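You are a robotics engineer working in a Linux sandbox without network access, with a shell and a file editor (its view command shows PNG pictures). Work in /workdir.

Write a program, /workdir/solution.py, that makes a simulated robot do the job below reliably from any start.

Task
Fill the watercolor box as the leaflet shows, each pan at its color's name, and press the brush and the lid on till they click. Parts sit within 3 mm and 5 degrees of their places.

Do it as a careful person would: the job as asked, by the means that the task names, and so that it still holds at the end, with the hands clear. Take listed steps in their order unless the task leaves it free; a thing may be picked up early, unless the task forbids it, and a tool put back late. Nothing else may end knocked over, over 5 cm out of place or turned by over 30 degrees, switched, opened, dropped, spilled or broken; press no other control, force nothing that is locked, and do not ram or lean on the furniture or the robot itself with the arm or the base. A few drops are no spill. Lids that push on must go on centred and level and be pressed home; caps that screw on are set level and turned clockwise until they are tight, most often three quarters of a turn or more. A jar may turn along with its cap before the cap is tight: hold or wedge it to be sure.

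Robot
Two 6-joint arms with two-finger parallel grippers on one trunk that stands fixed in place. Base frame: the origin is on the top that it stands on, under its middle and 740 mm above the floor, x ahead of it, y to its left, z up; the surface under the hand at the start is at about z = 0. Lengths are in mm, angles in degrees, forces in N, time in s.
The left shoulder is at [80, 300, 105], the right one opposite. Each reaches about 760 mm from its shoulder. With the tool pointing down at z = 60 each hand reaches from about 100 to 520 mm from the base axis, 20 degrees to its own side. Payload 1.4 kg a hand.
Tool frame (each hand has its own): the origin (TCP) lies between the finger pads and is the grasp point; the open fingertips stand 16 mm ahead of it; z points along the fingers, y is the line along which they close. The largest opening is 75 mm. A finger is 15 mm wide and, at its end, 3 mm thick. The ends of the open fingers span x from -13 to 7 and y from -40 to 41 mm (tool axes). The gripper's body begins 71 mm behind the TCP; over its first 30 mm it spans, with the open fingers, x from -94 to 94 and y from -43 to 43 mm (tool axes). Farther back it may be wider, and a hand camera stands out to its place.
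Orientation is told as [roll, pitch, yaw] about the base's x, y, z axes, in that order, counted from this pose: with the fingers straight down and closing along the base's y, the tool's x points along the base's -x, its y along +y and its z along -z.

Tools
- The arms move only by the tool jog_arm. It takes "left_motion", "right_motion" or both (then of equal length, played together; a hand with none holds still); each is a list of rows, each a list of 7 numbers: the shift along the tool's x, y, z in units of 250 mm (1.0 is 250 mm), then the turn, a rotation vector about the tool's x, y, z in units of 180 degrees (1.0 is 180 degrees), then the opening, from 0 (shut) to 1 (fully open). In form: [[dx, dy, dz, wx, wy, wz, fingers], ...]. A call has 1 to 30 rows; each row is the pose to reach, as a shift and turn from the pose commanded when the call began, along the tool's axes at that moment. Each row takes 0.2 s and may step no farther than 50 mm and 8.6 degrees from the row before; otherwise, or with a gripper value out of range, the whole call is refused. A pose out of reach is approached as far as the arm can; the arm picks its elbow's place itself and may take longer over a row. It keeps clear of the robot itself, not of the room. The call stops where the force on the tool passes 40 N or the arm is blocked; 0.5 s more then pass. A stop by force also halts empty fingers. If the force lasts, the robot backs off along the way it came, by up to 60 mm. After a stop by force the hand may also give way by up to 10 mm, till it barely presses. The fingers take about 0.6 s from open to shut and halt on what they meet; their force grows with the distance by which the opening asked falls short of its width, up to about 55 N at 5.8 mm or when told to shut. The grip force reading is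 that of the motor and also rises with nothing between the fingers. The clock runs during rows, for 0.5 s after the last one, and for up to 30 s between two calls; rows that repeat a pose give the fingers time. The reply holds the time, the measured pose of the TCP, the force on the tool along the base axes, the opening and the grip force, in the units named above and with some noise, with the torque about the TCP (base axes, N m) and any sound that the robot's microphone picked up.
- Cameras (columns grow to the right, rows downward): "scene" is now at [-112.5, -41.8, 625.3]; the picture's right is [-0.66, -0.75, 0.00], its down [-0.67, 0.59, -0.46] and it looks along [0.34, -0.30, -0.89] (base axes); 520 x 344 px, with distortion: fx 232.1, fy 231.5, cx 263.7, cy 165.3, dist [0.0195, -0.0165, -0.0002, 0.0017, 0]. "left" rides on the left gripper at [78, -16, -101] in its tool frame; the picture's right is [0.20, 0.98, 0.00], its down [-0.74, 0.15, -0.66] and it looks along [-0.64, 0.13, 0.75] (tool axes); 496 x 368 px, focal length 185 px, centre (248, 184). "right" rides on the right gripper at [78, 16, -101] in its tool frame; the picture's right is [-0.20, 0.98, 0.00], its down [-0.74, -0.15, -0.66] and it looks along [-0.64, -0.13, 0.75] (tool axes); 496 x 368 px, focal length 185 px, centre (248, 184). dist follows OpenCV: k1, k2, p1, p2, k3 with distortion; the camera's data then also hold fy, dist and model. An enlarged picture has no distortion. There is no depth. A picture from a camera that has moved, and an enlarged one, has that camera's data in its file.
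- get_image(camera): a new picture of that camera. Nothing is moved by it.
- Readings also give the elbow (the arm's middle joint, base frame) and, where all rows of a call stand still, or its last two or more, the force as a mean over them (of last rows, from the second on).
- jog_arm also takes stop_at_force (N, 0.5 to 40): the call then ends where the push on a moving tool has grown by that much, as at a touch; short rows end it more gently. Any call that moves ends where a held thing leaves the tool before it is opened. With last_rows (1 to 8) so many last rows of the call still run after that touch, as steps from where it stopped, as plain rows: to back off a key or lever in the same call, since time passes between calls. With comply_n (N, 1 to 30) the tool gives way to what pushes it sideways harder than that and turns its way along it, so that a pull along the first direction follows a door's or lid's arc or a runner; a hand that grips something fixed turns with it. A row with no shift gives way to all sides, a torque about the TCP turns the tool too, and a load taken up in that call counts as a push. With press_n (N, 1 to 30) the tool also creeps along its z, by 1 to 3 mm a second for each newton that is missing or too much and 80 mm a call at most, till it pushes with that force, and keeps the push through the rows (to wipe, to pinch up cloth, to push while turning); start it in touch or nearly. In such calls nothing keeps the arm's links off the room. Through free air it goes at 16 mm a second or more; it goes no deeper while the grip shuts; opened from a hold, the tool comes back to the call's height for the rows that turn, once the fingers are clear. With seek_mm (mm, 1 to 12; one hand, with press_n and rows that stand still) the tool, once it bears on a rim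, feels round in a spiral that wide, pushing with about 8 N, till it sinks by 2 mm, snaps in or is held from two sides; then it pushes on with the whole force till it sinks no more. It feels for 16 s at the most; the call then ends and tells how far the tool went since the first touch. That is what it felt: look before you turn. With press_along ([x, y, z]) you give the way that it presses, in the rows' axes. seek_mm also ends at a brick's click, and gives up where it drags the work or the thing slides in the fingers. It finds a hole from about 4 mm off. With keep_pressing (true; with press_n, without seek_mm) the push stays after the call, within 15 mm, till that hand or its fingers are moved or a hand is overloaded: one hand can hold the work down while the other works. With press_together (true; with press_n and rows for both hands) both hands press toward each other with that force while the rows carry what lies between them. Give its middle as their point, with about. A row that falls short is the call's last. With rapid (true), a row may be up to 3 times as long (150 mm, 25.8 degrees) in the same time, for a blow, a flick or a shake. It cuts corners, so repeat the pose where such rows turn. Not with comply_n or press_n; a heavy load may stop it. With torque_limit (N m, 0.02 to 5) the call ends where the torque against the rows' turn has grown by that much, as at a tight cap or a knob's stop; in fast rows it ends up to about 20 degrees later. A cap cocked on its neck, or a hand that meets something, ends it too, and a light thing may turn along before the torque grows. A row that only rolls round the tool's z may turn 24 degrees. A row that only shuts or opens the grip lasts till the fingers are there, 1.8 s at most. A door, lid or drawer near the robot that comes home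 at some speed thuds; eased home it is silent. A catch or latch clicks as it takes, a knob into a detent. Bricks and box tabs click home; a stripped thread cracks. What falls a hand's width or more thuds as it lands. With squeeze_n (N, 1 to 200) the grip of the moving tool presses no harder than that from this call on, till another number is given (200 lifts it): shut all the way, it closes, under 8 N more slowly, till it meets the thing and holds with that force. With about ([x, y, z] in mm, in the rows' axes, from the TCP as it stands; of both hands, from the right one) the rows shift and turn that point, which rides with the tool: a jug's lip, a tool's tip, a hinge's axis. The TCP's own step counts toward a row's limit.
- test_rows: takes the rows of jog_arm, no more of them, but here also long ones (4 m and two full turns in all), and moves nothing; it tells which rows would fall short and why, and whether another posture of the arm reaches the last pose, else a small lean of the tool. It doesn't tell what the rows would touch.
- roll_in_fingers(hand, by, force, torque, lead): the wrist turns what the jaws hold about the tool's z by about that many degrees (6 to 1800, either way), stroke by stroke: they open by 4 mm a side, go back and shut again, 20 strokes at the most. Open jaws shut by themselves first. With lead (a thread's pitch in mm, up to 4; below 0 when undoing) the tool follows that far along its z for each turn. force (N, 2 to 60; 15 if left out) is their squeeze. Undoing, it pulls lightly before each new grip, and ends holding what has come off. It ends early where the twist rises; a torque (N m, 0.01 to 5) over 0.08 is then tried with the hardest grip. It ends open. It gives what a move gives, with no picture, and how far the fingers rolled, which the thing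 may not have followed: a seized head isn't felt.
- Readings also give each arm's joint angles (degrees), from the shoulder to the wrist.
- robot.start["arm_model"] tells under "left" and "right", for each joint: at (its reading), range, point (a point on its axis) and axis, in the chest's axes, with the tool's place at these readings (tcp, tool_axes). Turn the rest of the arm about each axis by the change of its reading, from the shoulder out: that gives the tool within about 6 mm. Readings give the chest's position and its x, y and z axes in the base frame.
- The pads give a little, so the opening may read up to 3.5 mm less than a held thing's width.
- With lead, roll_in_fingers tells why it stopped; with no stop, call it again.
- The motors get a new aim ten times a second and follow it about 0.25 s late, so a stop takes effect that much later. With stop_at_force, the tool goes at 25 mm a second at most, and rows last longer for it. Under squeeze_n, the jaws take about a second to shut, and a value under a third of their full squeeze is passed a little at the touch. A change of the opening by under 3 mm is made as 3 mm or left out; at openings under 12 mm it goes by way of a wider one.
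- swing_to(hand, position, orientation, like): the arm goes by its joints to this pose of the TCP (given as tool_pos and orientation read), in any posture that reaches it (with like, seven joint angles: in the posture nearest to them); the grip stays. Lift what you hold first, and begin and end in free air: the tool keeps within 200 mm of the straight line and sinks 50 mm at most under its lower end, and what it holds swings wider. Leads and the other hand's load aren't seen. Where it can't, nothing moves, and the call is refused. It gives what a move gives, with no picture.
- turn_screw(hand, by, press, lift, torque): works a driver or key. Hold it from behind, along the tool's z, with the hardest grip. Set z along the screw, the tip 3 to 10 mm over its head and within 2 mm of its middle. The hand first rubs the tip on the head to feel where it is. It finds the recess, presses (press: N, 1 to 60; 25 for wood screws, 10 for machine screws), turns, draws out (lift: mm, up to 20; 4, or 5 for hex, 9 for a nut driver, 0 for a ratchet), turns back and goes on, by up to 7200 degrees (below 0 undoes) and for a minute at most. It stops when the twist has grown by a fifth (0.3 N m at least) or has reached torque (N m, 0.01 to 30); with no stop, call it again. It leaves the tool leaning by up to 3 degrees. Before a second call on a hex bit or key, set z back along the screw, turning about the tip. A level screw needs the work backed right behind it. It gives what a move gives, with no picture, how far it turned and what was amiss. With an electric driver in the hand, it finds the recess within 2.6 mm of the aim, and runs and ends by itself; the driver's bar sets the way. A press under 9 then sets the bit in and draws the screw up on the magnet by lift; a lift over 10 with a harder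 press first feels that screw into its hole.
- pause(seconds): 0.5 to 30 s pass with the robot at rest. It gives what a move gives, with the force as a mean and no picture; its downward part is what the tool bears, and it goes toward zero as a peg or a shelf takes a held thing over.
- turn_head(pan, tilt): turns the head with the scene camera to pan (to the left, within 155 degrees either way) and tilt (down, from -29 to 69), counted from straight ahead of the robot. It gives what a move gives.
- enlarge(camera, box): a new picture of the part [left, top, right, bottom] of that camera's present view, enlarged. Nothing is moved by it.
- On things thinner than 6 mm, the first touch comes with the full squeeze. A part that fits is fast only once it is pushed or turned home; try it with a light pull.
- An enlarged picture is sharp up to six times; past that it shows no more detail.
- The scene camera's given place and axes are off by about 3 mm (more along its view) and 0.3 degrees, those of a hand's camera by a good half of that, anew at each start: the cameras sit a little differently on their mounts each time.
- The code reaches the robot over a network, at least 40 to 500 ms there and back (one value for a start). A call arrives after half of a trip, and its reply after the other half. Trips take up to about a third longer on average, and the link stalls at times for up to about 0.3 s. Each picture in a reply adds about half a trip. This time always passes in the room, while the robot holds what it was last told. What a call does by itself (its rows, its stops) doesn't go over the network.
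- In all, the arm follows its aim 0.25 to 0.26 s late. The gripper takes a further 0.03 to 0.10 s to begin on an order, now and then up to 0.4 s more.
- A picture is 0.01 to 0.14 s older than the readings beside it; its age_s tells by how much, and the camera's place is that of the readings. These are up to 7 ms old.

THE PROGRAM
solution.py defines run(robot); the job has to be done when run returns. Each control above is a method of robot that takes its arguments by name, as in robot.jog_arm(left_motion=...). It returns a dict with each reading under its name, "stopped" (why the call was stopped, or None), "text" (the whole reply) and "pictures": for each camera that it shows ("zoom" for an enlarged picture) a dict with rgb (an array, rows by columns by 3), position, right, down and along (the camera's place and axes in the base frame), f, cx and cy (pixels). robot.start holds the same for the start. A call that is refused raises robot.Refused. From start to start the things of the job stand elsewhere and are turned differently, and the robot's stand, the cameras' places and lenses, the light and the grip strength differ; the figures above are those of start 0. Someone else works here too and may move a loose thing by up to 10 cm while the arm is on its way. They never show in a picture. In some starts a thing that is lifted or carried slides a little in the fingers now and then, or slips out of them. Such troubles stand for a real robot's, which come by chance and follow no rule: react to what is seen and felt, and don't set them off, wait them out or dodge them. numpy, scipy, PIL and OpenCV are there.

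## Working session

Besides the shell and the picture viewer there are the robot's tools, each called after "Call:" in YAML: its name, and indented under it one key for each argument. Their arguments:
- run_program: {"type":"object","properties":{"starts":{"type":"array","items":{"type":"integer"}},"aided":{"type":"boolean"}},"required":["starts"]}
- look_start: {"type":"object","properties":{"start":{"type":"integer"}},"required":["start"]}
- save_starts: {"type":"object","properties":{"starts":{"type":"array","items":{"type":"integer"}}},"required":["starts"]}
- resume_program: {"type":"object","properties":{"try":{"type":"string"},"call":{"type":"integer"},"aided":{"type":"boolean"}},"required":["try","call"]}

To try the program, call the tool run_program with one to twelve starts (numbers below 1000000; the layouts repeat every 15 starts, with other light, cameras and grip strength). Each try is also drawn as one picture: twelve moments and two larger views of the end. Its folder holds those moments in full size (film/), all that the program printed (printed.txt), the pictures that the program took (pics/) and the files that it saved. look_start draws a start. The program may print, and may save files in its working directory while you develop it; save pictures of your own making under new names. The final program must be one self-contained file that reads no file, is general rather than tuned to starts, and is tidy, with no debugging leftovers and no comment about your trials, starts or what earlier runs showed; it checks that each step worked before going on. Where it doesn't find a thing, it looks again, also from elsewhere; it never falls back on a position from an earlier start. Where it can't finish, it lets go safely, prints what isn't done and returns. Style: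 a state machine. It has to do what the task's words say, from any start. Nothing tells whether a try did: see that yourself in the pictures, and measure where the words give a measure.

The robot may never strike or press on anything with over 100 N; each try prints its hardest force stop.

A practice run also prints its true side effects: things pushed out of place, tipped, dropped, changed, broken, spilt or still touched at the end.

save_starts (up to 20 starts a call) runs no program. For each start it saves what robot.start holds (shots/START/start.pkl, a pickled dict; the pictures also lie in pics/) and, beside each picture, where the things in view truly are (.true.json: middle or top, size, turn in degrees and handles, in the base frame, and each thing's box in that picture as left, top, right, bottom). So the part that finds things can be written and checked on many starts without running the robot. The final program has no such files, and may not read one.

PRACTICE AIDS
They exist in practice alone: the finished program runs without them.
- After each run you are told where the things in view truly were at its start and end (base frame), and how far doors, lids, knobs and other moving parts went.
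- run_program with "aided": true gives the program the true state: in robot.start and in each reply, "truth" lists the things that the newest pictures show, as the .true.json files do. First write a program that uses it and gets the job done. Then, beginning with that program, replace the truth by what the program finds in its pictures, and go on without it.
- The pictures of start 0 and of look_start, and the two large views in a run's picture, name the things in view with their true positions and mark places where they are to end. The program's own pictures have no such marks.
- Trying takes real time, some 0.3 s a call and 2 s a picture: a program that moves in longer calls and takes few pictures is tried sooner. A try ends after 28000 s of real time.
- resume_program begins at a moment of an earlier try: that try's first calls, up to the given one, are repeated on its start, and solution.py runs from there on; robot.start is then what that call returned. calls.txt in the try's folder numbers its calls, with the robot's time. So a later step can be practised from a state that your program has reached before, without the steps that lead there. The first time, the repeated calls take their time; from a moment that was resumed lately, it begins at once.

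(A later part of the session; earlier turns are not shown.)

```bash
cd /workdir; cat src/p5_arm.py src/p6_planner.py
```

```text
# ---------------------------------------------------------------------------------------------
# The arms
# ---------------------------------------------------------------------------------------------

class Trouble(Exception):
    """A step did not work."""


class Listener:
    """Passes calls on to the robot, and counts the catches that are heard to take and to let go."""

    def __init__(self, robot):
        self.robot, self.start, self.Refused = robot, robot.start, robot.Refused
        self.catches = 0

    def __getattr__(self, name):
        def call(**arguments):
            reply = getattr(self.robot, name)(**arguments)
            heard = " ".join(re.findall(r"^heard.*", reply["text"], re.MULTILINE))
            for sound in re.findall(r"snap|click|pop", heard):
                self.catches = max(self.catches + (-1 if sound == "pop" else 1), 0)
            return reply
        return call


# The doubt in an arm's errors: its base's shift and tilt, its joints' offsets, and how far they
# give for each N m of weight.
ERROR_SPREADS = np.array([8, 8, 6, 1, 1.3] + [1.5, 1.5, 1.5, 2.5, 2, 3] + [0.1, 0.2, 0.6, 1.2])
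STIFFNESS = np.array([280.0, 280.0, 155.0, 14.0, 14.0, 11.0])  # of the joints, in N m a radian
ROW_UNITS = np.array([250.0] * 3 + [180.0] * 3)
LINK_MASSES = ((1.2, (0, 0, 132)), (1.0, (-55, 0, 125)), (0.45, (0, 0, 55)), (0.4, (0, 0, 10)),
               (0.6, (8, 0, 80)))


def weight_torques(hand, joints):
    """The torques that the arm's own weight puts on the second to the fifth joint."""
    frames = joint_frames(hand, joints)
    torques, mass, moment = [], 0.0, 0.0
    for i in range(5, 0, -1):
        link_mass, middle = LINK_MASSES[i - 1]
        mass += link_mass
        moment = moment + link_mass * (frames[i] @ (*middle, 1))
        lever, axis = moment - mass * frames[i][..., 3], frames[i][..., JOINT_AXES[i]]
        torques.append((lever[..., 0] * axis[..., 1] - lever[..., 1] * axis[..., 0]) * 0.00981)
    return np.stack(torques[:0:-1], -1)


class Arm:
    """An arm with a model of how far its readings are off. Poses are true, postures are read."""

    def __init__(self, robot, hand):
        self.robot, self.hand = robot, hand
        self.forget()
        self.load = None  # the part that the fingers hold
        self.held = None  # its pose in the tool's frame
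        self.opening = OPENING  # as last asked for
        self.note(robot.start)
        self.told_mount = inverse(self.read_pose) @ View.of(robot.start["pictures"][hand]).camera
        self.mount = self.told_mount

    def forget(self):
        self.errors, self.knowledge = np.zeros(len(ERROR_SPREADS)), np.diag(ERROR_SPREADS ** -2)
        self.looks = 0  # how many it has learned from
        self.taught = False  # it has been to the tray to learn

    def find_fingertips(self):
        """Correct the camera's mount by where the fingertips show, unless that is done."""
        if self.mount is self.told_mount:
            view = self.look(carry(self.pose, [(0, 0, 8)]), 2.5)
            view.camera = self.mount
            fit = fit_outline(view, finger_outline(self.width), np.eye(4), [2] * 3 + [0.01] * 3, 4)
            if fit.share > 0.75:
                self.mount = inverse(fit.pose) @ self.mount

    def note(self, reply):
        turned = Rotation.from_euler("xyz", reply[self.hand + "_orientation"], degrees=True)
        self.read_pose = nudge([*reply[self.hand + "_tool_pos"], *turned.as_rotvec(True)]) @ DOWN
        self.joints = joints_for(self.hand, self.read_pose)
        self.width = float(reply[self.hand + "_width"])

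    def slips(self, joints, errors):
        """The true place of the base, and by how much the joints differ from their readings."""
        base = arm_base(self.hand)
        offsets = errors[5:11] + np.zeros(np.shape(joints))
        offsets[..., 1:5] += errors[11:] * weight_torques(self.hand, joints)
        return base @ nudge([*errors[:5], 0]) @ inverse(base), offsets

    def frames(self, joints, errors=None):
        base, offsets = self.slips(joints, self.errors if errors is None else errors)
        return [base @ frame for frame in joint_frames(self.hand, joints + offsets)]

    @property
    def pose(self):
        return self.frames(self.joints)[-1]

    @property
    def load_pose(self):
        return self.pose @ self.held

    def balls(self, joints=None):
        frames = self.frames(self.joints if joints is None else joints)
        return body_balls(frames, hand_balls(self.hand, round(self.width)))

    def posture_for(self, pose):
        base, _ = self.slips(self.joints, self.errors)
        true = joints_for(self.hand, inverse(base) @ pose)
        return true - self.slips(true - self.errors[5:11], self.errors)[1]

    def learn(self, seen, expected, spread):
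        """Improve the model from a thing that seems to be at seen and is known to be at expected.

        Returns where the thing seems to be by the new model.
        """
        held = inverse(self.pose) @ seen
        root = np.linalg.cholesky(self.knowledge).T

        def misfit(errors):
            off = motion_of(inverse(expected) @ self.frames(self.joints, errors)[-1] @ held)
            return np.r_[off / spread, root @ (errors - self.errors)]

        found = least_squares(misfit, self.errors, method="lm")
        self.errors, self.knowledge = found.x, found.jac.T @ found.jac
        self.looks += 1
        return self.pose @ held

    def look(self, points=None, zoom=1.0):
        """A picture of the hand camera; with a zoom, of the part around these points."""
        if zoom == 1:
            picture = self.robot.get_image(camera=self.hand)["pictures"][self.hand]
        else:
            whole = View.of(self.robot.start["pictures"][self.hand])
            whole.camera, half = self.pose @ self.mount, whole.size / zoom / 2
            middle = np.clip(whole.show(points).mean(0), half, whole.size - half)
            box = [int(round(edge)) for edge in (*(middle - half), *(middle + half))]
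            picture = self.robot.enlarge(camera=self.hand, box=box)["pictures"]["zoom"]
        view = View.of(picture)
        self.read_pose = view.camera @ inverse(self.told_mount)
        self.joints = joints_for(self.hand, self.read_pose)
        view.camera = self.pose @ self.mount
        return view

    def play(self, poses, opening=None, **options):
        """Send one row for each of these read poses. Returns the last reply."""
        self.opening = self.opening if opening is None else float(np.clip(opening, 0, OPENING))
        start = self.read_pose
        for first in range(0, len(poses), 20):
            rows = [[*(motion_of(inverse(start) @ pose) / ROW_UNITS).tolist(),
                     self.opening / OPENING] for pose in poses[first:first + 20]]
            reply = self.robot.jog_arm(**{self.hand + "_motion": rows}, **options)
            self.note(reply)
            if reply["stopped"]:
                break
            start = poses[first + len(rows) - 1]
        return reply

    def follow(self, postures, opening=None):
        reply = self.play(tool_pose(self.hand, postures), opening)
        if reply["stopped"]:
            raise Trouble(f"the {self.hand} arm was stopped: {reply['stopped']}")

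    def postures_for(self, poses):
        postures = self.posture_for(np.array(poses))
        if joint_room(postures).min() < -1:
            raise Trouble(f"the {self.hand} arm does not reach there")
        return postures

    def trace(self, poses, opening=None):
        """Go through these poses, one for each row."""
        return self.play(tool_pose(self.hand, self.postures_for(poses)), opening)

    def slide(self, *poses, step=12.0, opening=None):
        """Go through poses nearby, on straight lines."""
        rows = []
        for start, end in zip((self.pose, *poses), poses):
            rows += between(start, end, step)
        return self.trace(rows, opening)

    def bearing(self, poses, forces):
        """The poses to ask for, so that the fingertips push with these forces at those given.

        The joints are soft: each has to be sent as much farther as it gives under the force.
        """
        postures = self.postures_for(poses)
        frames = joint_frames(self.hand, postures)
        tips = carry(frames[-1], [(0, 0, FINGER_REACH - 3)])[:, 0]
        torques = [(frame[:, :3, axis] * np.cross(tips - frame[:, :3, 3], forces)).sum(1) / 1000
                   for frame, axis in zip(frames, JOINT_AXES)]
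        return tool_pose(self.hand, postures + np.degrees(np.transpose(torques) / STIFFNESS))

    def rest(self):
        """Give the arm time to stop swaying, which its readings don't show."""
        self.note(self.robot.pause(seconds=1.5))

    def set_fingers(self, opening, **options):
        return self.play([self.read_pose], opening, **options)


def between(start, end, step):
    """Poses on the straight way from start to end, without the first."""
    motion = motion_of(inverse(start) @ end)
    count = int(max(np.linalg.norm(motion[:3]) / step, np.linalg.norm(motion[3:]) / 4)) + 1
    return [start @ nudge(motion * (i + 1) / count) for i in range(count)]


def spaced(hand, postures):
    """Postures on the way through the given ones, near enough to each other to be rows."""
    steps = []
    for start, end in zip(postures, postures[1:]):
        fine = tool_pose(hand, np.linspace(start, end, 21))
        moves = [motion_of(inverse(a) @ b) for a, b in zip(fine, fine[1:])]
        fastest = np.linalg.norm(np.reshape(moves, (20, 2, 3)), axis=-1).max(0) * 20
        count = int(max(fastest[0] / 35, fastest[1] / 7.5, abs(end - start).max() / 7.5)) + 1
        steps.append(np.linspace(start, end, count + 1)[1:])
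    return np.vstack(steps)

# ---------------------------------------------------------------------------------------------
# Room to move
# ---------------------------------------------------------------------------------------------

TUCKED = np.array([0.0, -25.0, 110.0, 84.0, 0.0, 0.0])  # the hand high and near the arm's base
PARKED = np.array([0.0, -40.0, 90.0, 84.0, 0.0, 0.0])  # folded up over the base
JOINT_WEIGHTS = np.array([1.0, 1.0, 0.9, 0.55, 0.4, 0.25])  # how far each joint moves the hand


@dataclass
class Room:
    """What one arm has to keep clear of, besides the table and itself."""
    arm: Arm
    blocks: list
    balls: tuple

    def gaps_at(self, postures, tool_balls):
        """The room that each posture leaves to things, and to the robot's own body.

        Both are below zero where it is out of reach. Bulky parts count as larger than they are.
        """
        postures = np.asarray(postures)
        left = np.full((2,) + postures.shape[:-1], -100.0)
        reached = joint_room(postures) > -4
        if reached.any():
            frames = self.arm.frames(postures[reached])
            middles, radii = body_balls(frames, tool_balls)
            hand = slice(-len(tool_balls), None)
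            own = np.linalg.norm(middles[:, hand, None] - middles[:, None, :8], axis=-1)
            own = (own - radii[:8]).min(2) - radii[hand] + 7
            feet = gaps(middles[:, 8:], radii[8:], ROBOT_FEET)
            wrist = np.hypot(*(frames[4] - frames[0])[:, :2, 3].T) - 30
            middles, radii = middles[:, 2:], radii[2:]
            bulky = radii > 9
            things = np.minimum(gaps(middles, radii, self.blocks), middles[..., 2] - radii)
            others = cdist(middles[:, bulky].reshape(-1, 3), self.balls[0]) - self.balls[1]
            others = others.min(1).reshape(len(middles), -1) - radii[bulky] - 10
            left[0, reached] = np.min([(things - 6 * bulky).min(1), others.min(1), wrist], 0)
            left[1, reached] = np.minimum(own.min(1), feet.min(1)) + 5
        return left

    def left_at(self, postures, tool_balls):
        return self.gaps_at(postures, tool_balls).min(0)

    def cost_of(self, tools, tool_balls, margin):
        """The cost of taking the tool through poses, which lie along the array's first axis."""
        postures = self.arm.posture_for(tools)
        postures[:, joint_room(postures).min(0) <= 2.5] = np.nan
        things, body = self.gaps_at(postures, tool_balls).min(1)
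        cost = (strain(postures).max(0) + np.maximum(4 + margin - things, 0) / 2
                + np.maximum(16 - body, 0) / 3)
        return np.where((things > margin) & (body > 0), cost, np.inf)

    def stopovers(self, start, goal):
        """Postures that a way from start to goal may lead through."""
        arm, chance = self.arm, np.random.default_rng(0)
        postures = []
        for end in (start, goal):
            pose, tucked = arm.frames(end)[-1], np.r_[end[0], TUCKED[1:5], end[5]]
            postures += [arm.posture_for(shift(z=height) @ pose) for height in (25, 50, 90)]
            postures += [arm.posture_for(pose @ shift(z=-40))]
            postures += [end + (tucked - end) * share for share in (0.3, 0.6, 1)]
            for size in np.linspace(3, 25, 40):
                postures.append(end + (tucked - end) * chance.uniform(0, size / 30)
                                + chance.normal(size=6) * size * JOINT_WEIGHTS ** -0.5)
        for share, tuck in chance.uniform(size=(40, 2)):
            middle = start + (goal - start) * share
            middle[1:5] += (TUCKED[1:5] - middle[1:5]) * tuck
            postures.append(middle + chance.normal(size=6) * 5)
        return [posture for posture in postures if joint_room(posture) > 2]

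    def route(self, goal, tool_balls, margin):
        """The postures of a short free way from where the arm is to the goal, or None.

        Toward its ends the way may get as tight as these are.
        """
        ends = np.array([np.clip(self.arm.joints, JOINT_LOW, JOINT_HIGH), goal])
        at_ends = self.left_at(ends, tool_balls)
        if at_ends[1] < 0:
            return None

        def free(postures):
            away = cdist(postures * JOINT_WEIGHTS, ends * JOINT_WEIGHTS)
            needed = np.minimum((at_ends - 1.5 + away * margin / 25).min(1), margin)
            return self.left_at(postures, tool_balls) > needed

        nodes = np.array(self.stopovers(*ends))
        nodes = np.vstack([ends, nodes[free(nodes)]])
        lengths = cdist(nodes * JOINT_WEIGHTS, nodes * JOINT_WEIGHTS) + 5
        checked = np.zeros(lengths.shape, bool)
        for _ in range(600):
            before, way = dijkstra(lengths, indices=1, return_predecessors=True)[1], [0]
            while way[-1] > -1:
                way.append(before[way[-1]])
            legs = list(zip(way, way[1:-1]))
            if not legs:
                break
            for a, b in legs:
                if not checked[a, b]:
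                    checked[a, b] = checked[b, a] = True
                    if not free(np.linspace(nodes[a], nodes[b], int(lengths[a, b] / 1.3))).all():
                        lengths[a, b] = lengths[b, a] = 0
                        break
            else:
                return spaced(self.arm.hand, nodes[way[:-1]])
        return None


def approach(tool, kind):
    """The poses on the way to a tool pose: clear of the neighbours, and straight over it."""
    over = shift(z=38 if kind in ("lid", "tray") else 18) @ tool
    return over @ shift(z=-22), over


def load_balls(kind, held):
    """Balls that cover a thing whose pose in the tool's frame is held."""
    pose, half, _ = BLOCKS[kind][0]
    axes = [np.linspace(4 - h, h - 4, 2 + int(h / 12)) for h in half]
    middles = carry(held @ pose, grid(*axes))
    return np.c_[middles, np.full(len(middles), 4.0)]


def strain(postures):
    """A cost for postures near a joint's limit or with the arm stretched."""
    return ((np.maximum(12 - joint_room(postures), 0) / 6) ** 2 + abs(postures[..., 4]) / 30
            + (np.maximum(55 - postures[..., 2], 0) / 14) ** 2)


def nearness(arm, tools, barred, span):
    """A cost for tool poses within about span (mm, or degrees) of those that failed before."""
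    return sum(10 * np.exp(-(((tools - tool) * (50, 50, 50, 1) / span) ** 2).sum((-2, -1)))
               for hand, tool in barred if hand == arm.hand)


def grip_costs(room, kind, pose, slack, margin, barred=()):
    """For each grip and each twin of a thing at this pose: the cost of getting the hand there."""
    options = grips(kind)
    tools = pose @ twins(kind) @ np.array([grip.tool for grip in options])[:, None]
    costs = np.zeros(tools.shape[:2])
    for width in {grip.width for grip in options}:
        chosen = [grip.width == width for grip in options]
        costs[chosen] = room.cost_of(np.stack([tools[chosen], *approach(tools[chosen], kind)]),
                                     hand_balls(room.arm.hand, width + slack), margin)
    return costs + nearness(room.arm, tools, barred, 25)


def vantages(room, point, distance, rolls=(0, 40, -40, 80, -80)):
    """Postures from which the hand's camera sees a point, the easiest first."""
    arm = room.arm
    outward = np.degrees(np.arctan2(*(point[:2] - arm_base(arm.hand)[:2, 3])[::-1]))
    options = grid(rolls, (0, 15, 30, 45, 60), distance * np.array([1, 1.3, 1.7, 2.2]))
    tools = np.array([flat(*point[:2], outward, point[2]) @ turn(Y, -lean) @ turn(Z, roll) @ DOWN
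                      @ shift(-30, 0, -far) for roll, lean, far in options])
    postures = arm.posture_for(tools)
    free = (room.left_at(postures, hand_balls(arm.hand, OPENING)) > 25) & (joint_room(postures) > 3)
    costs = (strain(postures) + abs(options[:, 0] - rolls[0]) / 40 + options[:, 1] / 15
             + 3 * options[:, 2] / distance)
    return [postures[i] for i in np.argsort(costs) if free[i]]


def corner_first(kind, heading, rise=3.5, back=2.2, dip=2.4, push=4.0):
    """The poses, in its seat's frame, that take a part into its pocket though it is a bit off.

    The part dips one corner into the pocket, is pushed against the walls there and comes level.
    """
    half, rounding = BLOCKS[kind][0][1:]
    way = np.array([np.cos(np.radians(heading)), np.sin(np.radians(heading)), 0])
    if rounding:
        corner, slopes = shift(*way * rounding), way * rise / (rounding + 7)
    else:
        way = np.sign(way)
        corner, slopes = shift(*way * half), way * rise / half / 2
    axis, depth = np.degrees(np.cross((0, 0, 1), slopes)), DECK - FLOOR
    # At each stage: the share of the tilt, the shift toward the corner, the height, the rows.
    stages = [(1, -back, depth + 2.5, 1), (1, -back, depth - dip, 2), (1, -back, depth - dip, 1),
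              (1, push, depth - dip, 4), (0, push, 0.5, 4), (0, 0, -2, 3)]
    steps = [np.array(stages[0][:3])]
    for *stage, rows in stages[1:]:
        steps += list(np.linspace(steps[-1], stage, rows + 1)[1:])
    return np.array([shift(*(way * along)[:2], height) @ corner @ nudge([0, 0, 0, *axis * tilt])
                     @ inverse(corner) for tilt, along, height in steps])
```

```bash
cd /workdir; cat src/p7_bench.py src/p8_plans.py
```

```text
# ---------------------------------------------------------------------------------------------
# The bench: what is known of the things on it, and the ways to look at them
# ---------------------------------------------------------------------------------------------

AREA = ((-60, -900), (920, 900))  # the corners of the part of the table that is searched
ZOOMS = {"brush": 1.5, "lid": 2.0}  # for a close look; smaller parts take more

# Doubts in a pose: of a thing that is taken to stand level; the same, as seen from an arm whose
# errors are not quite known; of a thing that was just gripped, and that was seen in the grip.
LEVEL = (3, 3, 0.3, 0.3, 0.3, 3)
LOOSE = (5, 5, 3, 1, 1, 3)
GRIPPED = np.array([3, 0.4, 2.5, 0.6, 4, 0.6])
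HELD = np.array([1, 0.4, 0.8, 0.4, 1.5, 0.4])


class Bench:
    def __init__(self, robot):
        self.robot = robot
        self.arms = [Arm(robot, hand) for hand in SIDE]
        self.tray, self.leaflet, self.rest = (Thing(k, k) for k in ("tray", "leaflet", "rest"))
        self.parts = job_parts()
        self.leaflet_merit = -1.0  # how well the leaflet showed when its pose was taken
        self.tray_is_rough = False  # it was found anew, and not yet measured from close by
        self.overviews = []  # the head camera's latest pictures, each with its mask
        self.footholds = [pose[:2, 3] for pose in (np.eye(4), *map(arm_base, SIDE))]

    def blocks(self, *skip):
        return [block for thing in (self.tray, self.leaflet, self.rest, *self.parts)
                if thing.pose is not None and thing not in skip
                for block in blocks_of(thing.kind, thing.pose)]

    def seated(self):
        return [part for part in self.parts if part.done]

    def latched(self):
        return [part for part in self.seated() if part.kind in LATCHED]

    def other(self, arm):
        return self.arms[1 - self.arms.index(arm)]

    def room(self, arm, *skip, other=None):
        """The room that an arm has; other is the posture of the second arm, if not its present."""
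        middles, radii = self.other(arm).balls(other)
        return Room(arm, self.blocks(*skip),
                    (np.vstack([middles, POLE_BALLS[:, :3]]), np.r_[radii, POLE_BALLS[:, 3]]))

    def put(self, thing, pose, measured=False):
        """Note a thing's pose; the brush's rest, and what lies in the tray, go along with it."""
        thing.pose, thing.lost = pose, False
        sides = [np.linspace(-h, h, 2 + int(h / 18)) for h in BLOCKS[thing.kind][0][1][:2]]
        self.footholds += list(carry(pose, grid(*sides, (0,)))[:, :2])
        if thing.kind == "brush" and pose[2, 3] > 12 and (measured or not thing.tries):
            self.rest.pose = levelled(pose) @ shift(-3)
        for part in self.seated() if thing is self.tray else ():
            part.pose = pose @ part.seat

    # Moving through free air

    def go(self, arm, postures, opening=None):
        """Take an arm to the first of these postures that it can get to; tells whether it did."""
        balls = hand_balls(arm.hand, round(max(arm.width, opening or 0)))
        if arm.load is not None:
            balls = np.vstack([balls, load_balls(arm.load.kind, arm.held)])
        room = self.room(arm, arm.load)
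        for margin, posture in itertools.product((20 if arm.looks > 1 else 30, 10), postures[:6]):
            way = room.route(posture, balls, margin)
            if way is not None:
                arm.follow(way, opening)
                return True
        return False

    def park(self, *arms, swing=0.0):
        for arm in arms:
            posture = np.r_[swing * SIDE[arm.hand], PARKED[1:]]
            if abs(arm.joints - posture).max() > 8:
                self.go(arm, [posture])

    def take(self, arm):
        """Make this the working arm: park the other, and learn its errors from the tray."""
        self.park(self.other(arm))
        if arm.taught:
            return
        tray, known = self.tray, self.tray.pose
        for rolls in ((0, 30, -30), (70, 50, 30), (-70, -50, -30)):
            arm.find_fingertips()
            if self.go(arm, vantages(self.room(arm), tray.middle, 110, rolls), OPENING):
                self.see_tray(arm, learn=True)
        arm.taught = True
        if arm.looks < 3 or np.linalg.norm(arm.errors / ERROR_SPREADS) > 5:
            tray.lost = True
            if not self.find(tray) or apart(tray.pose, known) > 10:
                arm.forget()
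                raise Trouble("the tray was moved while an arm learned from it")

    def visit(self, point):
        """Bring a hand's camera over a point; gives that arm, or None if neither gets there."""
        for arm in self.arms[::1 if point[1] > 0 else -1]:
            if vantages(self.room(arm, other=PARKED), point, 150):
                self.take(arm)
                if self.go(arm, vantages(self.room(arm), point, 150), OPENING):
                    return arm
        return None

    # Searching

    def overview(self):
        """A sharp picture of all that the head camera sees, with its mask."""
        size = np.array(self.robot.start["pictures"]["scene"]["rgb"].shape[1::-1])
        boxes = [[int(edge) for edge in (*corner, *(corner + 0.4 * size))]
                 for corner in grid(*np.outer(size, (0, 0.3, 0.6)))]
        view = View.joined([View.of(self.robot.enlarge(camera="scene", box=box)["pictures"]["zoom"])
                            for box in boxes])
        self.overviews = self.overviews[-2:] + [(view, past_robot(view, self.arms))]
        return self.overviews[-1]

    def find_leaflet(self):
        """Find the leaflet in the newest picture of the head camera."""
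        fit = find_leaflet(*self.overviews[-1], (self.balls(*self.arms, margin=10), ()))
        if fit.share * fit.sight > self.leaflet_merit:
            self.leaflet.pose, self.leaflet_merit = fit.pose, fit.share * fit.sight

    def without_leaflet(self, view, free):
        corners = np.vstack([carry(LEAFLET_SHEET, grid((-210, 210), (0, LEAFLET_HEIGHT), (0,))),
                             grid((-210, 210), (190,), (0,))])
        edges = [a + (b - a) * share for a, b in itertools.combinations(corners, 2)
                 for share in np.linspace(0, 1, 12)]
        seen = carry(inverse(view.camera) @ self.leaflet.pose, edges)
        seen, free = seen[seen[:, 2] > 20], free.copy()
        if len(seen) > 2:
            cv2.fillConvexPoly(free, cv2.convexHull(view.pixels(seen).astype(np.int32)), 0)
        return free

    def search(self, view, free, arm=None):
        """Note where a picture, of the head camera or of this arm's, shows things that are lost."""
        middle, area, spread = (300, 0), AREA, LEVEL
        cover = self.balls(*self.arms, margin=5), ()
        if arm is not None:
            middle = view.on_level(view.show(carry(arm.pose, (0, 0, 100))), 0)[:2]
            area, spread, cover = middle + np.array([[-190], [190]]), LOOSE, self.cover(arm)
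        table = ground_colour(view, middle, 240, free)
        maps, free = features(view, table), self.without_leaflet(view, free)
        things = [self.tray, *self.parts]
        for pattern in PATTERNS:
            kind = pattern.kind
            lost = {thing.name: thing for thing in things if thing.kind == kind and thing.lost}
            if not lost or kind == "tray" and arm is not None:
                continue
            reach, twist = 4 if kind == "pan" else 12, 0.7 * pattern.yaws.step * (kind not in ROUND)
            fits = [settle(view, kind, pose, reach, twist, spread, cover, self.outline(kind))
                    for pose in likely_poses(view, maps, free, pattern, area)]
            for fit in sorted(fits, key=lambda found: -found.share):
                name = paint_of(view, fit.pose, table) if kind == "pan" else kind
                pose = levelled(fit.pose, BRUSH_AXIS * (kind == "brush"))
                known = [blocks_of(t.kind, t.pose)[0] for t in things if not t.lost]
                if (fit.share > pattern.share and fit.sight > 0.5 and name in lost
                        and (kind == "tray" or gaps(pose[:3, 3] + (0, 0, 10), 0, known) > 5)
                        and all(apart(pose, miss) > 15 for miss in lost[name].missed)):
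                    self.tray_is_rough |= kind == "tray" and any(a.looks for a in self.arms)
                    self.put(lost.pop(name), pose)
        view.layers.clear()

    def find(self, *things):
        """Look from more and more places until these things are found; tells whether they are."""
        for picture in self.pictures():
            self.search(*picture)
            if not any(thing.lost for thing in things):
                return True
        return False

    def pictures(self):
        """Pictures with their masks: past the arms, with the hands' cameras, then to the sides."""
        for swing in (0, 60):
            self.park(*self.arms, swing=swing)
            yield self.overview()
        self.park(*self.arms)
        for spot in () if self.tray.lost else self.blind_spots():
            arm = self.visit(spot)
            if arm is not None:
                yield self.hand_picture(arm)
        self.park(*self.arms)
        pan, tilt = (float(angle) for angle in self.robot.start["head pan, tilt"])
        for aside in (35, -35):
            self.robot.turn_head(pan=pan + aside, tilt=tilt)
            picture = self.overview()
            self.robot.turn_head(pan=pan, tilt=tilt)
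            yield picture

    def hand_picture(self, arm):
        view = arm.look()
        return view, past_robot(view, self.arms, 5), arm

    def blind_spots(self):
        """Where lost parts last were, and places near the things that the head camera can't see."""
        spots = grid(np.arange(40, 720, 20), np.arange(-760, 761, 20), (12,))
        for view, free in self.overviews:
            pixels = view.show(spots)
            seen = sample(self.without_leaflet(view, free), pixels) * view.holds(pixels)
            spots = spots[seen == 0]
        spots = spots[cdist(spots[:, :2], self.footholds[:3]).min(1) > 75]
        spots = spots[gaps(spots, 0, blocks_of("leaflet", self.leaflet.pose)) > 15]
        chosen = [part.middle for part in self.parts if part.lost and part.pose is not None]
        while len(spots) and len(chosen) < 8:
            chosen.append(spots[cdist(spots[:, :2], self.footholds[3:]).min(1).argmin()])
            spots = spots[np.linalg.norm(spots - chosen[-1], axis=1) > 130]
        return chosen

    # Places on the table

    def table_spots(self):
        """Places that surely lie on the table: between those at which something stood."""
        spots = grid(np.arange(60, 800, 20), np.arange(-560, 561, 20), (0,))
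        planes = ConvexHull(self.footholds).equations
        return spots[(spots[:, :2] @ planes[:, :2].T + planes[:, 2]).max(1) < 0]

    def bare_spots(self, radius):
        """Places round which the table showed bare, or held only things that are now elsewhere."""
        spots = self.table_spots()
        spots = spots[gaps(spots + (0, 0, 2), radius, self.blocks() + ROBOT_FEET) > 0]
        view, free = self.overviews[-1]
        bare = features(view, ground_colour(view, (300, 0), 240, free))["bare"] * free
        view.layers.clear()
        disc = np.vstack([loop(size * radius, (0, 0, 0), 6)[:, POINT] for size in (0.4, 1, 1.6, 2)])
        points = spots[:, None] + disc
        vacated = KDTree(self.footholds[3:]).query(points[..., :2])[0] < 28
        return spots[np.maximum(sample(bare, view.show(points)), vacated).mean(1) > 0.9]

    def slides(self, thing):
        """The poses to which the tray or the lid can slide on a straight line, nearest first."""
        ways = self.table_spots() - thing.pose[:3, 3] * (1, 1, 0)
        ways = ways[np.argsort(np.linalg.norm(ways, axis=1))]
        rim = carry(thing.pose, loop(2 * BLOCKS[thing.kind][0][1][:2], (0, 0, 2), 15)[:, POINT])
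        blocks = self.blocks(thing, *self.seated()) + ROBOT_FEET
        margin = min(20, gaps(rim, 0, blocks).min() - 3)
        for share in np.linspace(1, 0.1, 10):
            ways = ways[gaps(rim + share * ways[:, None], 0, blocks).min(1) > margin]
        return [shift(*way) @ thing.pose for way in ways]

    # Looking from close by

    def outline(self, kind):
        return tray_outline(self.parts) if kind == "tray" else OUTLINES[kind]

    def balls(self, *arms, margin=0.0):
        balls = np.vstack([np.c_[arm.balls()] for arm in arms])
        return balls[:, :3], balls[:, 3] + margin

    def cover(self, arm, blocks=()):
        """What may hide edges from an arm's camera: its hand, and these blocks."""
        middles, radii = self.balls(arm, margin=1)
        return (middles[20:], radii[20:]), blocks

    def see_tray(self, arm, learn=False):
        """The tray's pose as this arm's camera sees it, or None if it is not in its place."""
        tray, blocks = self.tray, []
        if arm.load is not None:
            blocks += blocks_of(arm.load.kind, arm.load_pose)[arm.load.kind == "lid":]
        for part in self.seated():
            if part.kind == "pan":
                blocks += [(part.pose @ shift(z=5.5), np.array([11, 17, 5.5]), 0)]
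            else:
                blocks += blocks_of(part.kind, part.pose)[part.kind == "lid":]
        cover, outline = self.cover(arm, blocks), self.outline("tray")
        for _ in range(2):
            view = arm.look()
            fit = fit_outline(view, outline, tray.pose, (4, 4, 2, 0.7, 0.7, 1), 4, cover)
            if fit.share < 0.6 or arm.looks < 3:
                wide = hunt(view, outline, tray.pose, cover)
                fit = wide if wide.share > fit.share + 0.05 else fit
            off = apart(fit.pose, tray.pose)
            if (fit.share > (0.33 if off < 3 else 0.5) and fit.sight > 0.08
                    and (arm.looks < 3 or off < (22 if self.tray_is_rough else 12))):
                break
            arm.rest()
        else:
            return None
        if not learn:
            return fit.pose
        moved = arm.looks >= 3 and (self.tray_is_rough or off > 6)
        doubt = 60 if moved else 1.5
        seen = arm.learn(fit.pose, tray.pose, (doubt, doubt, 0.6, 0.2, 0.2, doubt / 4))
        if moved:
            self.put(tray, levelled(seen))
            self.tray_is_rough = False
        return seen

    def see(self, arm, thing, reach=12.0):
        """Measure a thing that lies under the hand; tells whether it is there."""
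        kind, known = thing.kind, thing.pose
        if kind == "tray":
            return self.see_tray(arm, learn=True) is not None
        view = arm.look(carry(known, sights(kind)), ZOOMS.get(kind, 2 if reach > 20 else 3))
        guesses, spread = [known], LOOSE
        if kind == "brush":  # it may lie on its rest or on the table, and point either way
            guesses = [levelled(known, z) @ way for z in {known[2, 3], BRUSH_AXIS, BRUSH_RADIUS}
                       for way in (np.eye(4), flat(-39, 0, 180))]
            spread = (5, 5, 3 if reach > 20 else 0.5, 1, 1.5 if reach > 20 else 0.5, 3)
        fit = best_of(settle(view, kind, guess, reach, 5 * (kind not in ROUND), spread,
                             self.cover(arm)) for guess in guesses)
        seen, on_table = fit.pose, kind != "brush" and known[2, 3] < 4
        if fit.share < 0.6 or fit.sight < 0.3:
            return False
        if kind == "pan" and on_table and thing.name != paint_of(
                view, seen, ground_colour(view, thing.middle, 50)):
            return False
        if on_table:
            doubt = 4 if arm.looks < 3 or apart(seen, known) < 10 else 100
            seen = arm.learn(seen, levelled(known), np.hypot(
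                2 * fit.spread, (doubt, doubt, 0.7, 1.5, 1.5, 100 if kind in ROUND else doubt)))
        height = min((guess[2, 3] for guess in guesses), key=lambda z: abs(z - seen[2, 3]))
        height += (seen[2, 3] - height) * (1 if kind in ("pan", "brush") else 0.5)
        self.put(thing, flat(*seen[:2, 3], yaw_of(known if kind in ROUND else seen), height), True)
        return True

    def see_load(self, arm, plan):
        """Measure how the part lies in the fingers; tells whether it was seen there."""
        kind, grip, first = arm.load.kind, plan.grip, plan.hold is None
        layer, outline, cover = LAYERS[kind], OUTLINES[kind], self.cover(arm)
        view = arm.look(carry(arm.load_pose, sights(kind)), ZOOMS.get(kind, 3.5))
        order = [1, 0, 2, 4, 3, 5] if grip.crosswise else list(range(6))
        hold = Fit(arm.held, 0.9, 1, GRIPPED) if first else plan.hold
        fit = fit_outline(view, outline, arm.pose @ hold.pose, hold.spread[order], 3, cover, layer)
        if fit.share < hold.share - 0.1:  # it may have slid
            slips = grid(np.arange(-14, 14.1, 1.5), (0,), np.arange(-12, 5, 1.5), (0,),
                         np.arange(-24, 25, 4), (0,))[:, order]
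            pivot = shift(*carry(grip.tool, (0, 0, 10)))
            poses = (arm.pose @ inverse(grip.tool) @ pivot
                     @ np.array([nudge(slip) for slip in slips]) @ inverse(pivot))
            contrasts = outline_contrast(view, outline[::1 + len(outline) // 100], poses, 3, layer)
            slid = best_of(fit_outline(view, outline, pose, GRIPPED[order], 2, cover, layer)
                           for pose in poses[np.argsort(-contrasts)[:3]])
            if slid.share > fit.share + 0.13:
                fit, first = slid, True
        if fit.share < 0.55:
            return False
        arm.held = inverse(arm.pose) @ fit.pose
        if first:
            plan.hold = Fit(arm.held, min(fit.share, 0.9), fit.sight, HELD)
        return True

    def see_seated(self, arm, part):
        """The fit of a part that was let go of in its pocket, as an offset from its seat."""
        part.done = True
        frame = self.see_tray(arm)
        part.done = False
        if frame is None:
            return None
        kind, seat, outline = part.kind, frame @ part.seat, OUTLINES[part.kind]
        outline = outline[outline[:, 2] > (12 if kind == "pan" else DECK - FLOOR)]
        view = arm.look(carry(seat, sights(kind)), 3)
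        fit = best_of(fit_outline(view, outline, seat @ shift(z=z), (2, 2, 2, 3, 3, 2), 2.5,
                                  self.cover(arm), LAYERS[kind]) for z in (0, 5))
        fit.pose = inverse(seat) @ fit.pose
        return fit
# ---------------------------------------------------------------------------------------------
# Plans
# ---------------------------------------------------------------------------------------------

BETWEEN_ARMS = shift(230)  # a place that both hands reach with ease


@dataclass
class Plan:
    """How a thing is taken, and where to: to its seat, or to a spot on the table."""
    cost: float
    arm: Arm
    grip: Grip
    twin: np.ndarray  # the turn of the thing that the grip refers to
    goal_twin: np.ndarray  # the same at the goal
    spot: np.ndarray = None
    hold: Fit = None  # how the thing was first seen to lie in the fingers


def best_plan(arm, kind, taking, leaving, spot=None):
    """The plan with the least cost, from the costs of all grips at both ends."""
    options, turns = grips(kind), twins(kind)
    costs = taking.min(1) + leaving.min(1) + [grip.cost for grip in options]
    i = costs.argmin()
    return Plan(costs[i], arm, options[i], turns[taking[i].argmin()], turns[leaving[i].argmin()],
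                spot)


def cheapest(plans):
    return min((plan for plan in plans if plan.cost < np.inf),
               key=lambda plan: plan.cost, default=None)


def resting_places(bench, part, arms):
    """Poses on the bare table for a part, first those that these arms reach with most ease."""
    spots = bench.bare_spots(np.hypot(*BLOCKS[part.kind][0][1][:2]) + 18)
    effort = sum(abs(np.hypot(*(spots - arm_base(arm.hand)[:3, 3])[:, :2].T) - 300) for arm in arms)
    chosen = []
    for spot in spots[np.argsort(effort)]:
        if len(chosen) < 6 and all(np.linalg.norm(spot - other) > 50 for other in chosen):
            chosen.append(spot)
    return [flat(*spot[:2], yaw, BRUSH_RADIUS * (part.kind == "brush")) for spot in chosen
            for yaw in ((0,) if part.kind in ROUND else (0, 60, 120))]


def plan_to_seat(bench, part, working):
    """A plan that seats the part; else one that sets it down where another grip can; or None."""
    kind, rooms = part.kind, {arm: bench.room(arm, part, other=PARKED) for arm in bench.arms}
    taking = {arm: grip_costs(room, kind, part.pose, 12, 1, part.barred) + 3 * (arm is not working)
              for arm, room in rooms.items()}
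    seat = bench.tray.pose @ part.seat  # far out, an arm can't make small moves
    seating = {arm: grip_costs(room, kind, seat, 4, 0.3)
               + (max(apart(seat, arm_base(arm.hand)) - 400, 0) / 45) ** 2
               for arm, room in rooms.items()}
    plans = [best_plan(arm, kind, taking[arm], seating[arm]) for arm in bench.arms]
    pairs = [(taking[a].min() + seating[b].min() + 3 * (a is not b), a, b)
             for a, b in itertools.product(bench.arms, repeat=2)]
    least, first, second = min(pairs, key=lambda pair: pair[0])
    if min(plan.cost for plan in plans) > 14 and least < np.inf and part.moves < 4:
        for spot in resting_places(bench, part, (first, second)):
            there = {arm: grip_costs(rooms[arm], kind, spot, 12, 3) for arm in {first, second}}
            plans.append(best_plan(first, kind, taking[first], there[first], spot))
            onward = best_plan(second, kind, there[second], seating[second]).cost
            plans[-1].cost += 4 + onward * (1 if onward < 12 else np.inf)
    return cheapest(plans)


def stretch_to(pose):
    """How far a pose lies from the nearer arm's base."""
    return min(apart(pose, arm_base(hand)) for hand in SIDE)


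def plan_to_draw_in(bench, working):
    """A plan that slides the tray to where the hands get at it with more ease; or None."""
    def effort(pose):
        return max(stretch_to(pose), 340) + apart(pose, BETWEEN_ARMS) / 2

    tray, plans = bench.tray, []
    spots = [spot for spot in bench.slides(tray) if effort(spot) < effort(tray.pose) - 55]
    spots = sorted(spots, key=effort)[:40:4]
    for arm in bench.arms:
        room = bench.room(arm, tray, other=PARKED)
        taking = grip_costs(room, "tray", tray.pose, 12, 1, tray.barred) + (arm is not working)
        room = bench.room(arm, tray, *bench.seated(), other=PARKED)
        for spot in spots:
            sliding = np.max([grip_costs(room, "tray", pose, 12, 1)
                              for pose in between(tray.pose, spot, 100)], 0)
            plans.append(best_plan(arm, "tray", taking, sliding, spot))
            plans[-1].cost += effort(spot) / 15
    return cheapest(plans)


@dataclass
class Stroke:
    """How the shut fingertips draw the lid along a way, by bearing on its top."""
    cost: float
    arm: Arm
    tool: np.ndarray
    way: np.ndarray

    @property
    def hover(self):
        return shift(z=12) @ self.tool @ shift(z=-20)

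    def rows(self):
        """The read poses for coming down, building up the push, moving and easing off."""
        length = np.linalg.norm(self.way)
        count = int(length / 6) + 1
        pushes = np.r_[0, 0, 0, np.linspace(0, 1, 7), np.ones(count + 1), 0.75, 0.5, 0.25, 0, 0, 0]
        heights = np.r_[12, 6, np.zeros(count + 13) - 2, 6, 14]
        shares = np.clip((np.arange(len(pushes)) - 9) / count, 0, 1)
        poses = [shift(*self.way * share + (0, 0, height)) @ self.tool
                 for share, height in zip(shares, heights)]
        pulls = np.outer(shares > 0, 2 * self.way / length)
        return self.arm.bearing(poses, pushes[:, None] * (pulls + (0, 0, -8)))


def best_stroke(bench, arm, points, costs, way):
    """The easiest stroke from one of these points on the lid, each of which has its cost."""
    # The fingertips get a hold only while they lean by less than 45 degrees.
    leans, rolls = grid((0, 15, 25, 33, 38, 41, 43), (90, -90, 112, -112)).T
    lid, base, (x, y, z) = bench.parts[-1], arm_base(arm.hand), points.T[..., None]
    tips = (flat(x, y, np.degrees(np.arctan2(y - base[1, 3], x - base[0, 3])), z)
            @ turn(Y, -leans) @ turn(Z, rolls) @ DOWN)
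    tools = tips.copy()  # their lowest corner comes to the point
    tools[..., :3, 3] += (tips[..., :3, :3] @ (np.sign(tips[..., 2, :3].round(2))
                                               * (5, 3, FINGER_REACH))[..., None])[..., 0]
    balls = hand_balls(arm.hand, 0)
    coming = bench.room(arm, other=PARKED).cost_of(
        np.array([Stroke(0, arm, tools, way).hover, shift(z=12) @ tools]), balls, 0)
    moving = bench.room(arm, lid, other=PARKED).cost_of(
        np.array([shift(*way * share) @ tools for share in (0, 0.5, 1)]), balls, 4)
    unseen = (inverse(tools) @ (*lid.middle, 1))[..., 0] > 30  # the handle, by the hand's camera
    costs = (costs[:, None] + coming / 2 + moving + 3 * unseen + (leans / 25) ** 2
             + np.maximum(leans - 38, 0) ** 2 / 3 + nearness(arm, tools, lid.barred, 5))
    return Stroke(costs.min(), arm, tools.reshape(-1, 4, 4)[costs.argmin()], way)


def plan_to_pull(bench, lid):
    """A stroke on the lid's top toward a place where a hand can grip its handle; or None."""
    rooms = [bench.room(arm, lid, other=PARKED) for arm in bench.arms]
    ease, slides = np.array([[grip.cost] for grip in grips("lid")]), bench.slides(lid)
    goals = (pose for pose in slides
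             if any((grip_costs(room, "lid", pose, 12, 5) + ease).min() < 3.5 for room in rooms))
    nearest = sorted(slides, key=stretch_to)
    spots = grid(*[np.outer((1, -1), sizes).ravel()
                   for sizes in ((20, 45, 70, 90, 105, 114), (12, 35, 46, 53, 59))], (LID_TOP,))
    spots = spots[(abs(spots[:, :2]) > (60, 30)).any(1)]
    points, insets = carry(lid.pose, spots), (BLOCKS["lid"][0][1] - abs(spots))[:, :2]
    for goal in itertools.chain(itertools.islice(goals, 0, 40, 8), nearest[:3]):
        whole = (goal - lid.pose)[:3, 3]
        length = np.linalg.norm(whole)
        levers = abs(np.cross(points - lid.pose[:3, 3], whole)[:, 2]) / max(length, 1)
        costs = levers / 40 + ((np.maximum(30 - insets, 0) / 8) ** 2).sum(1)
        for most in (130, 60) if length > 20 else ():
            stroke = cheapest(best_stroke(bench, arm, points, costs, whole * min(1.1, most / length))
                              for arm in bench.arms)
            if stroke is not None:
                return stroke
    return None
```

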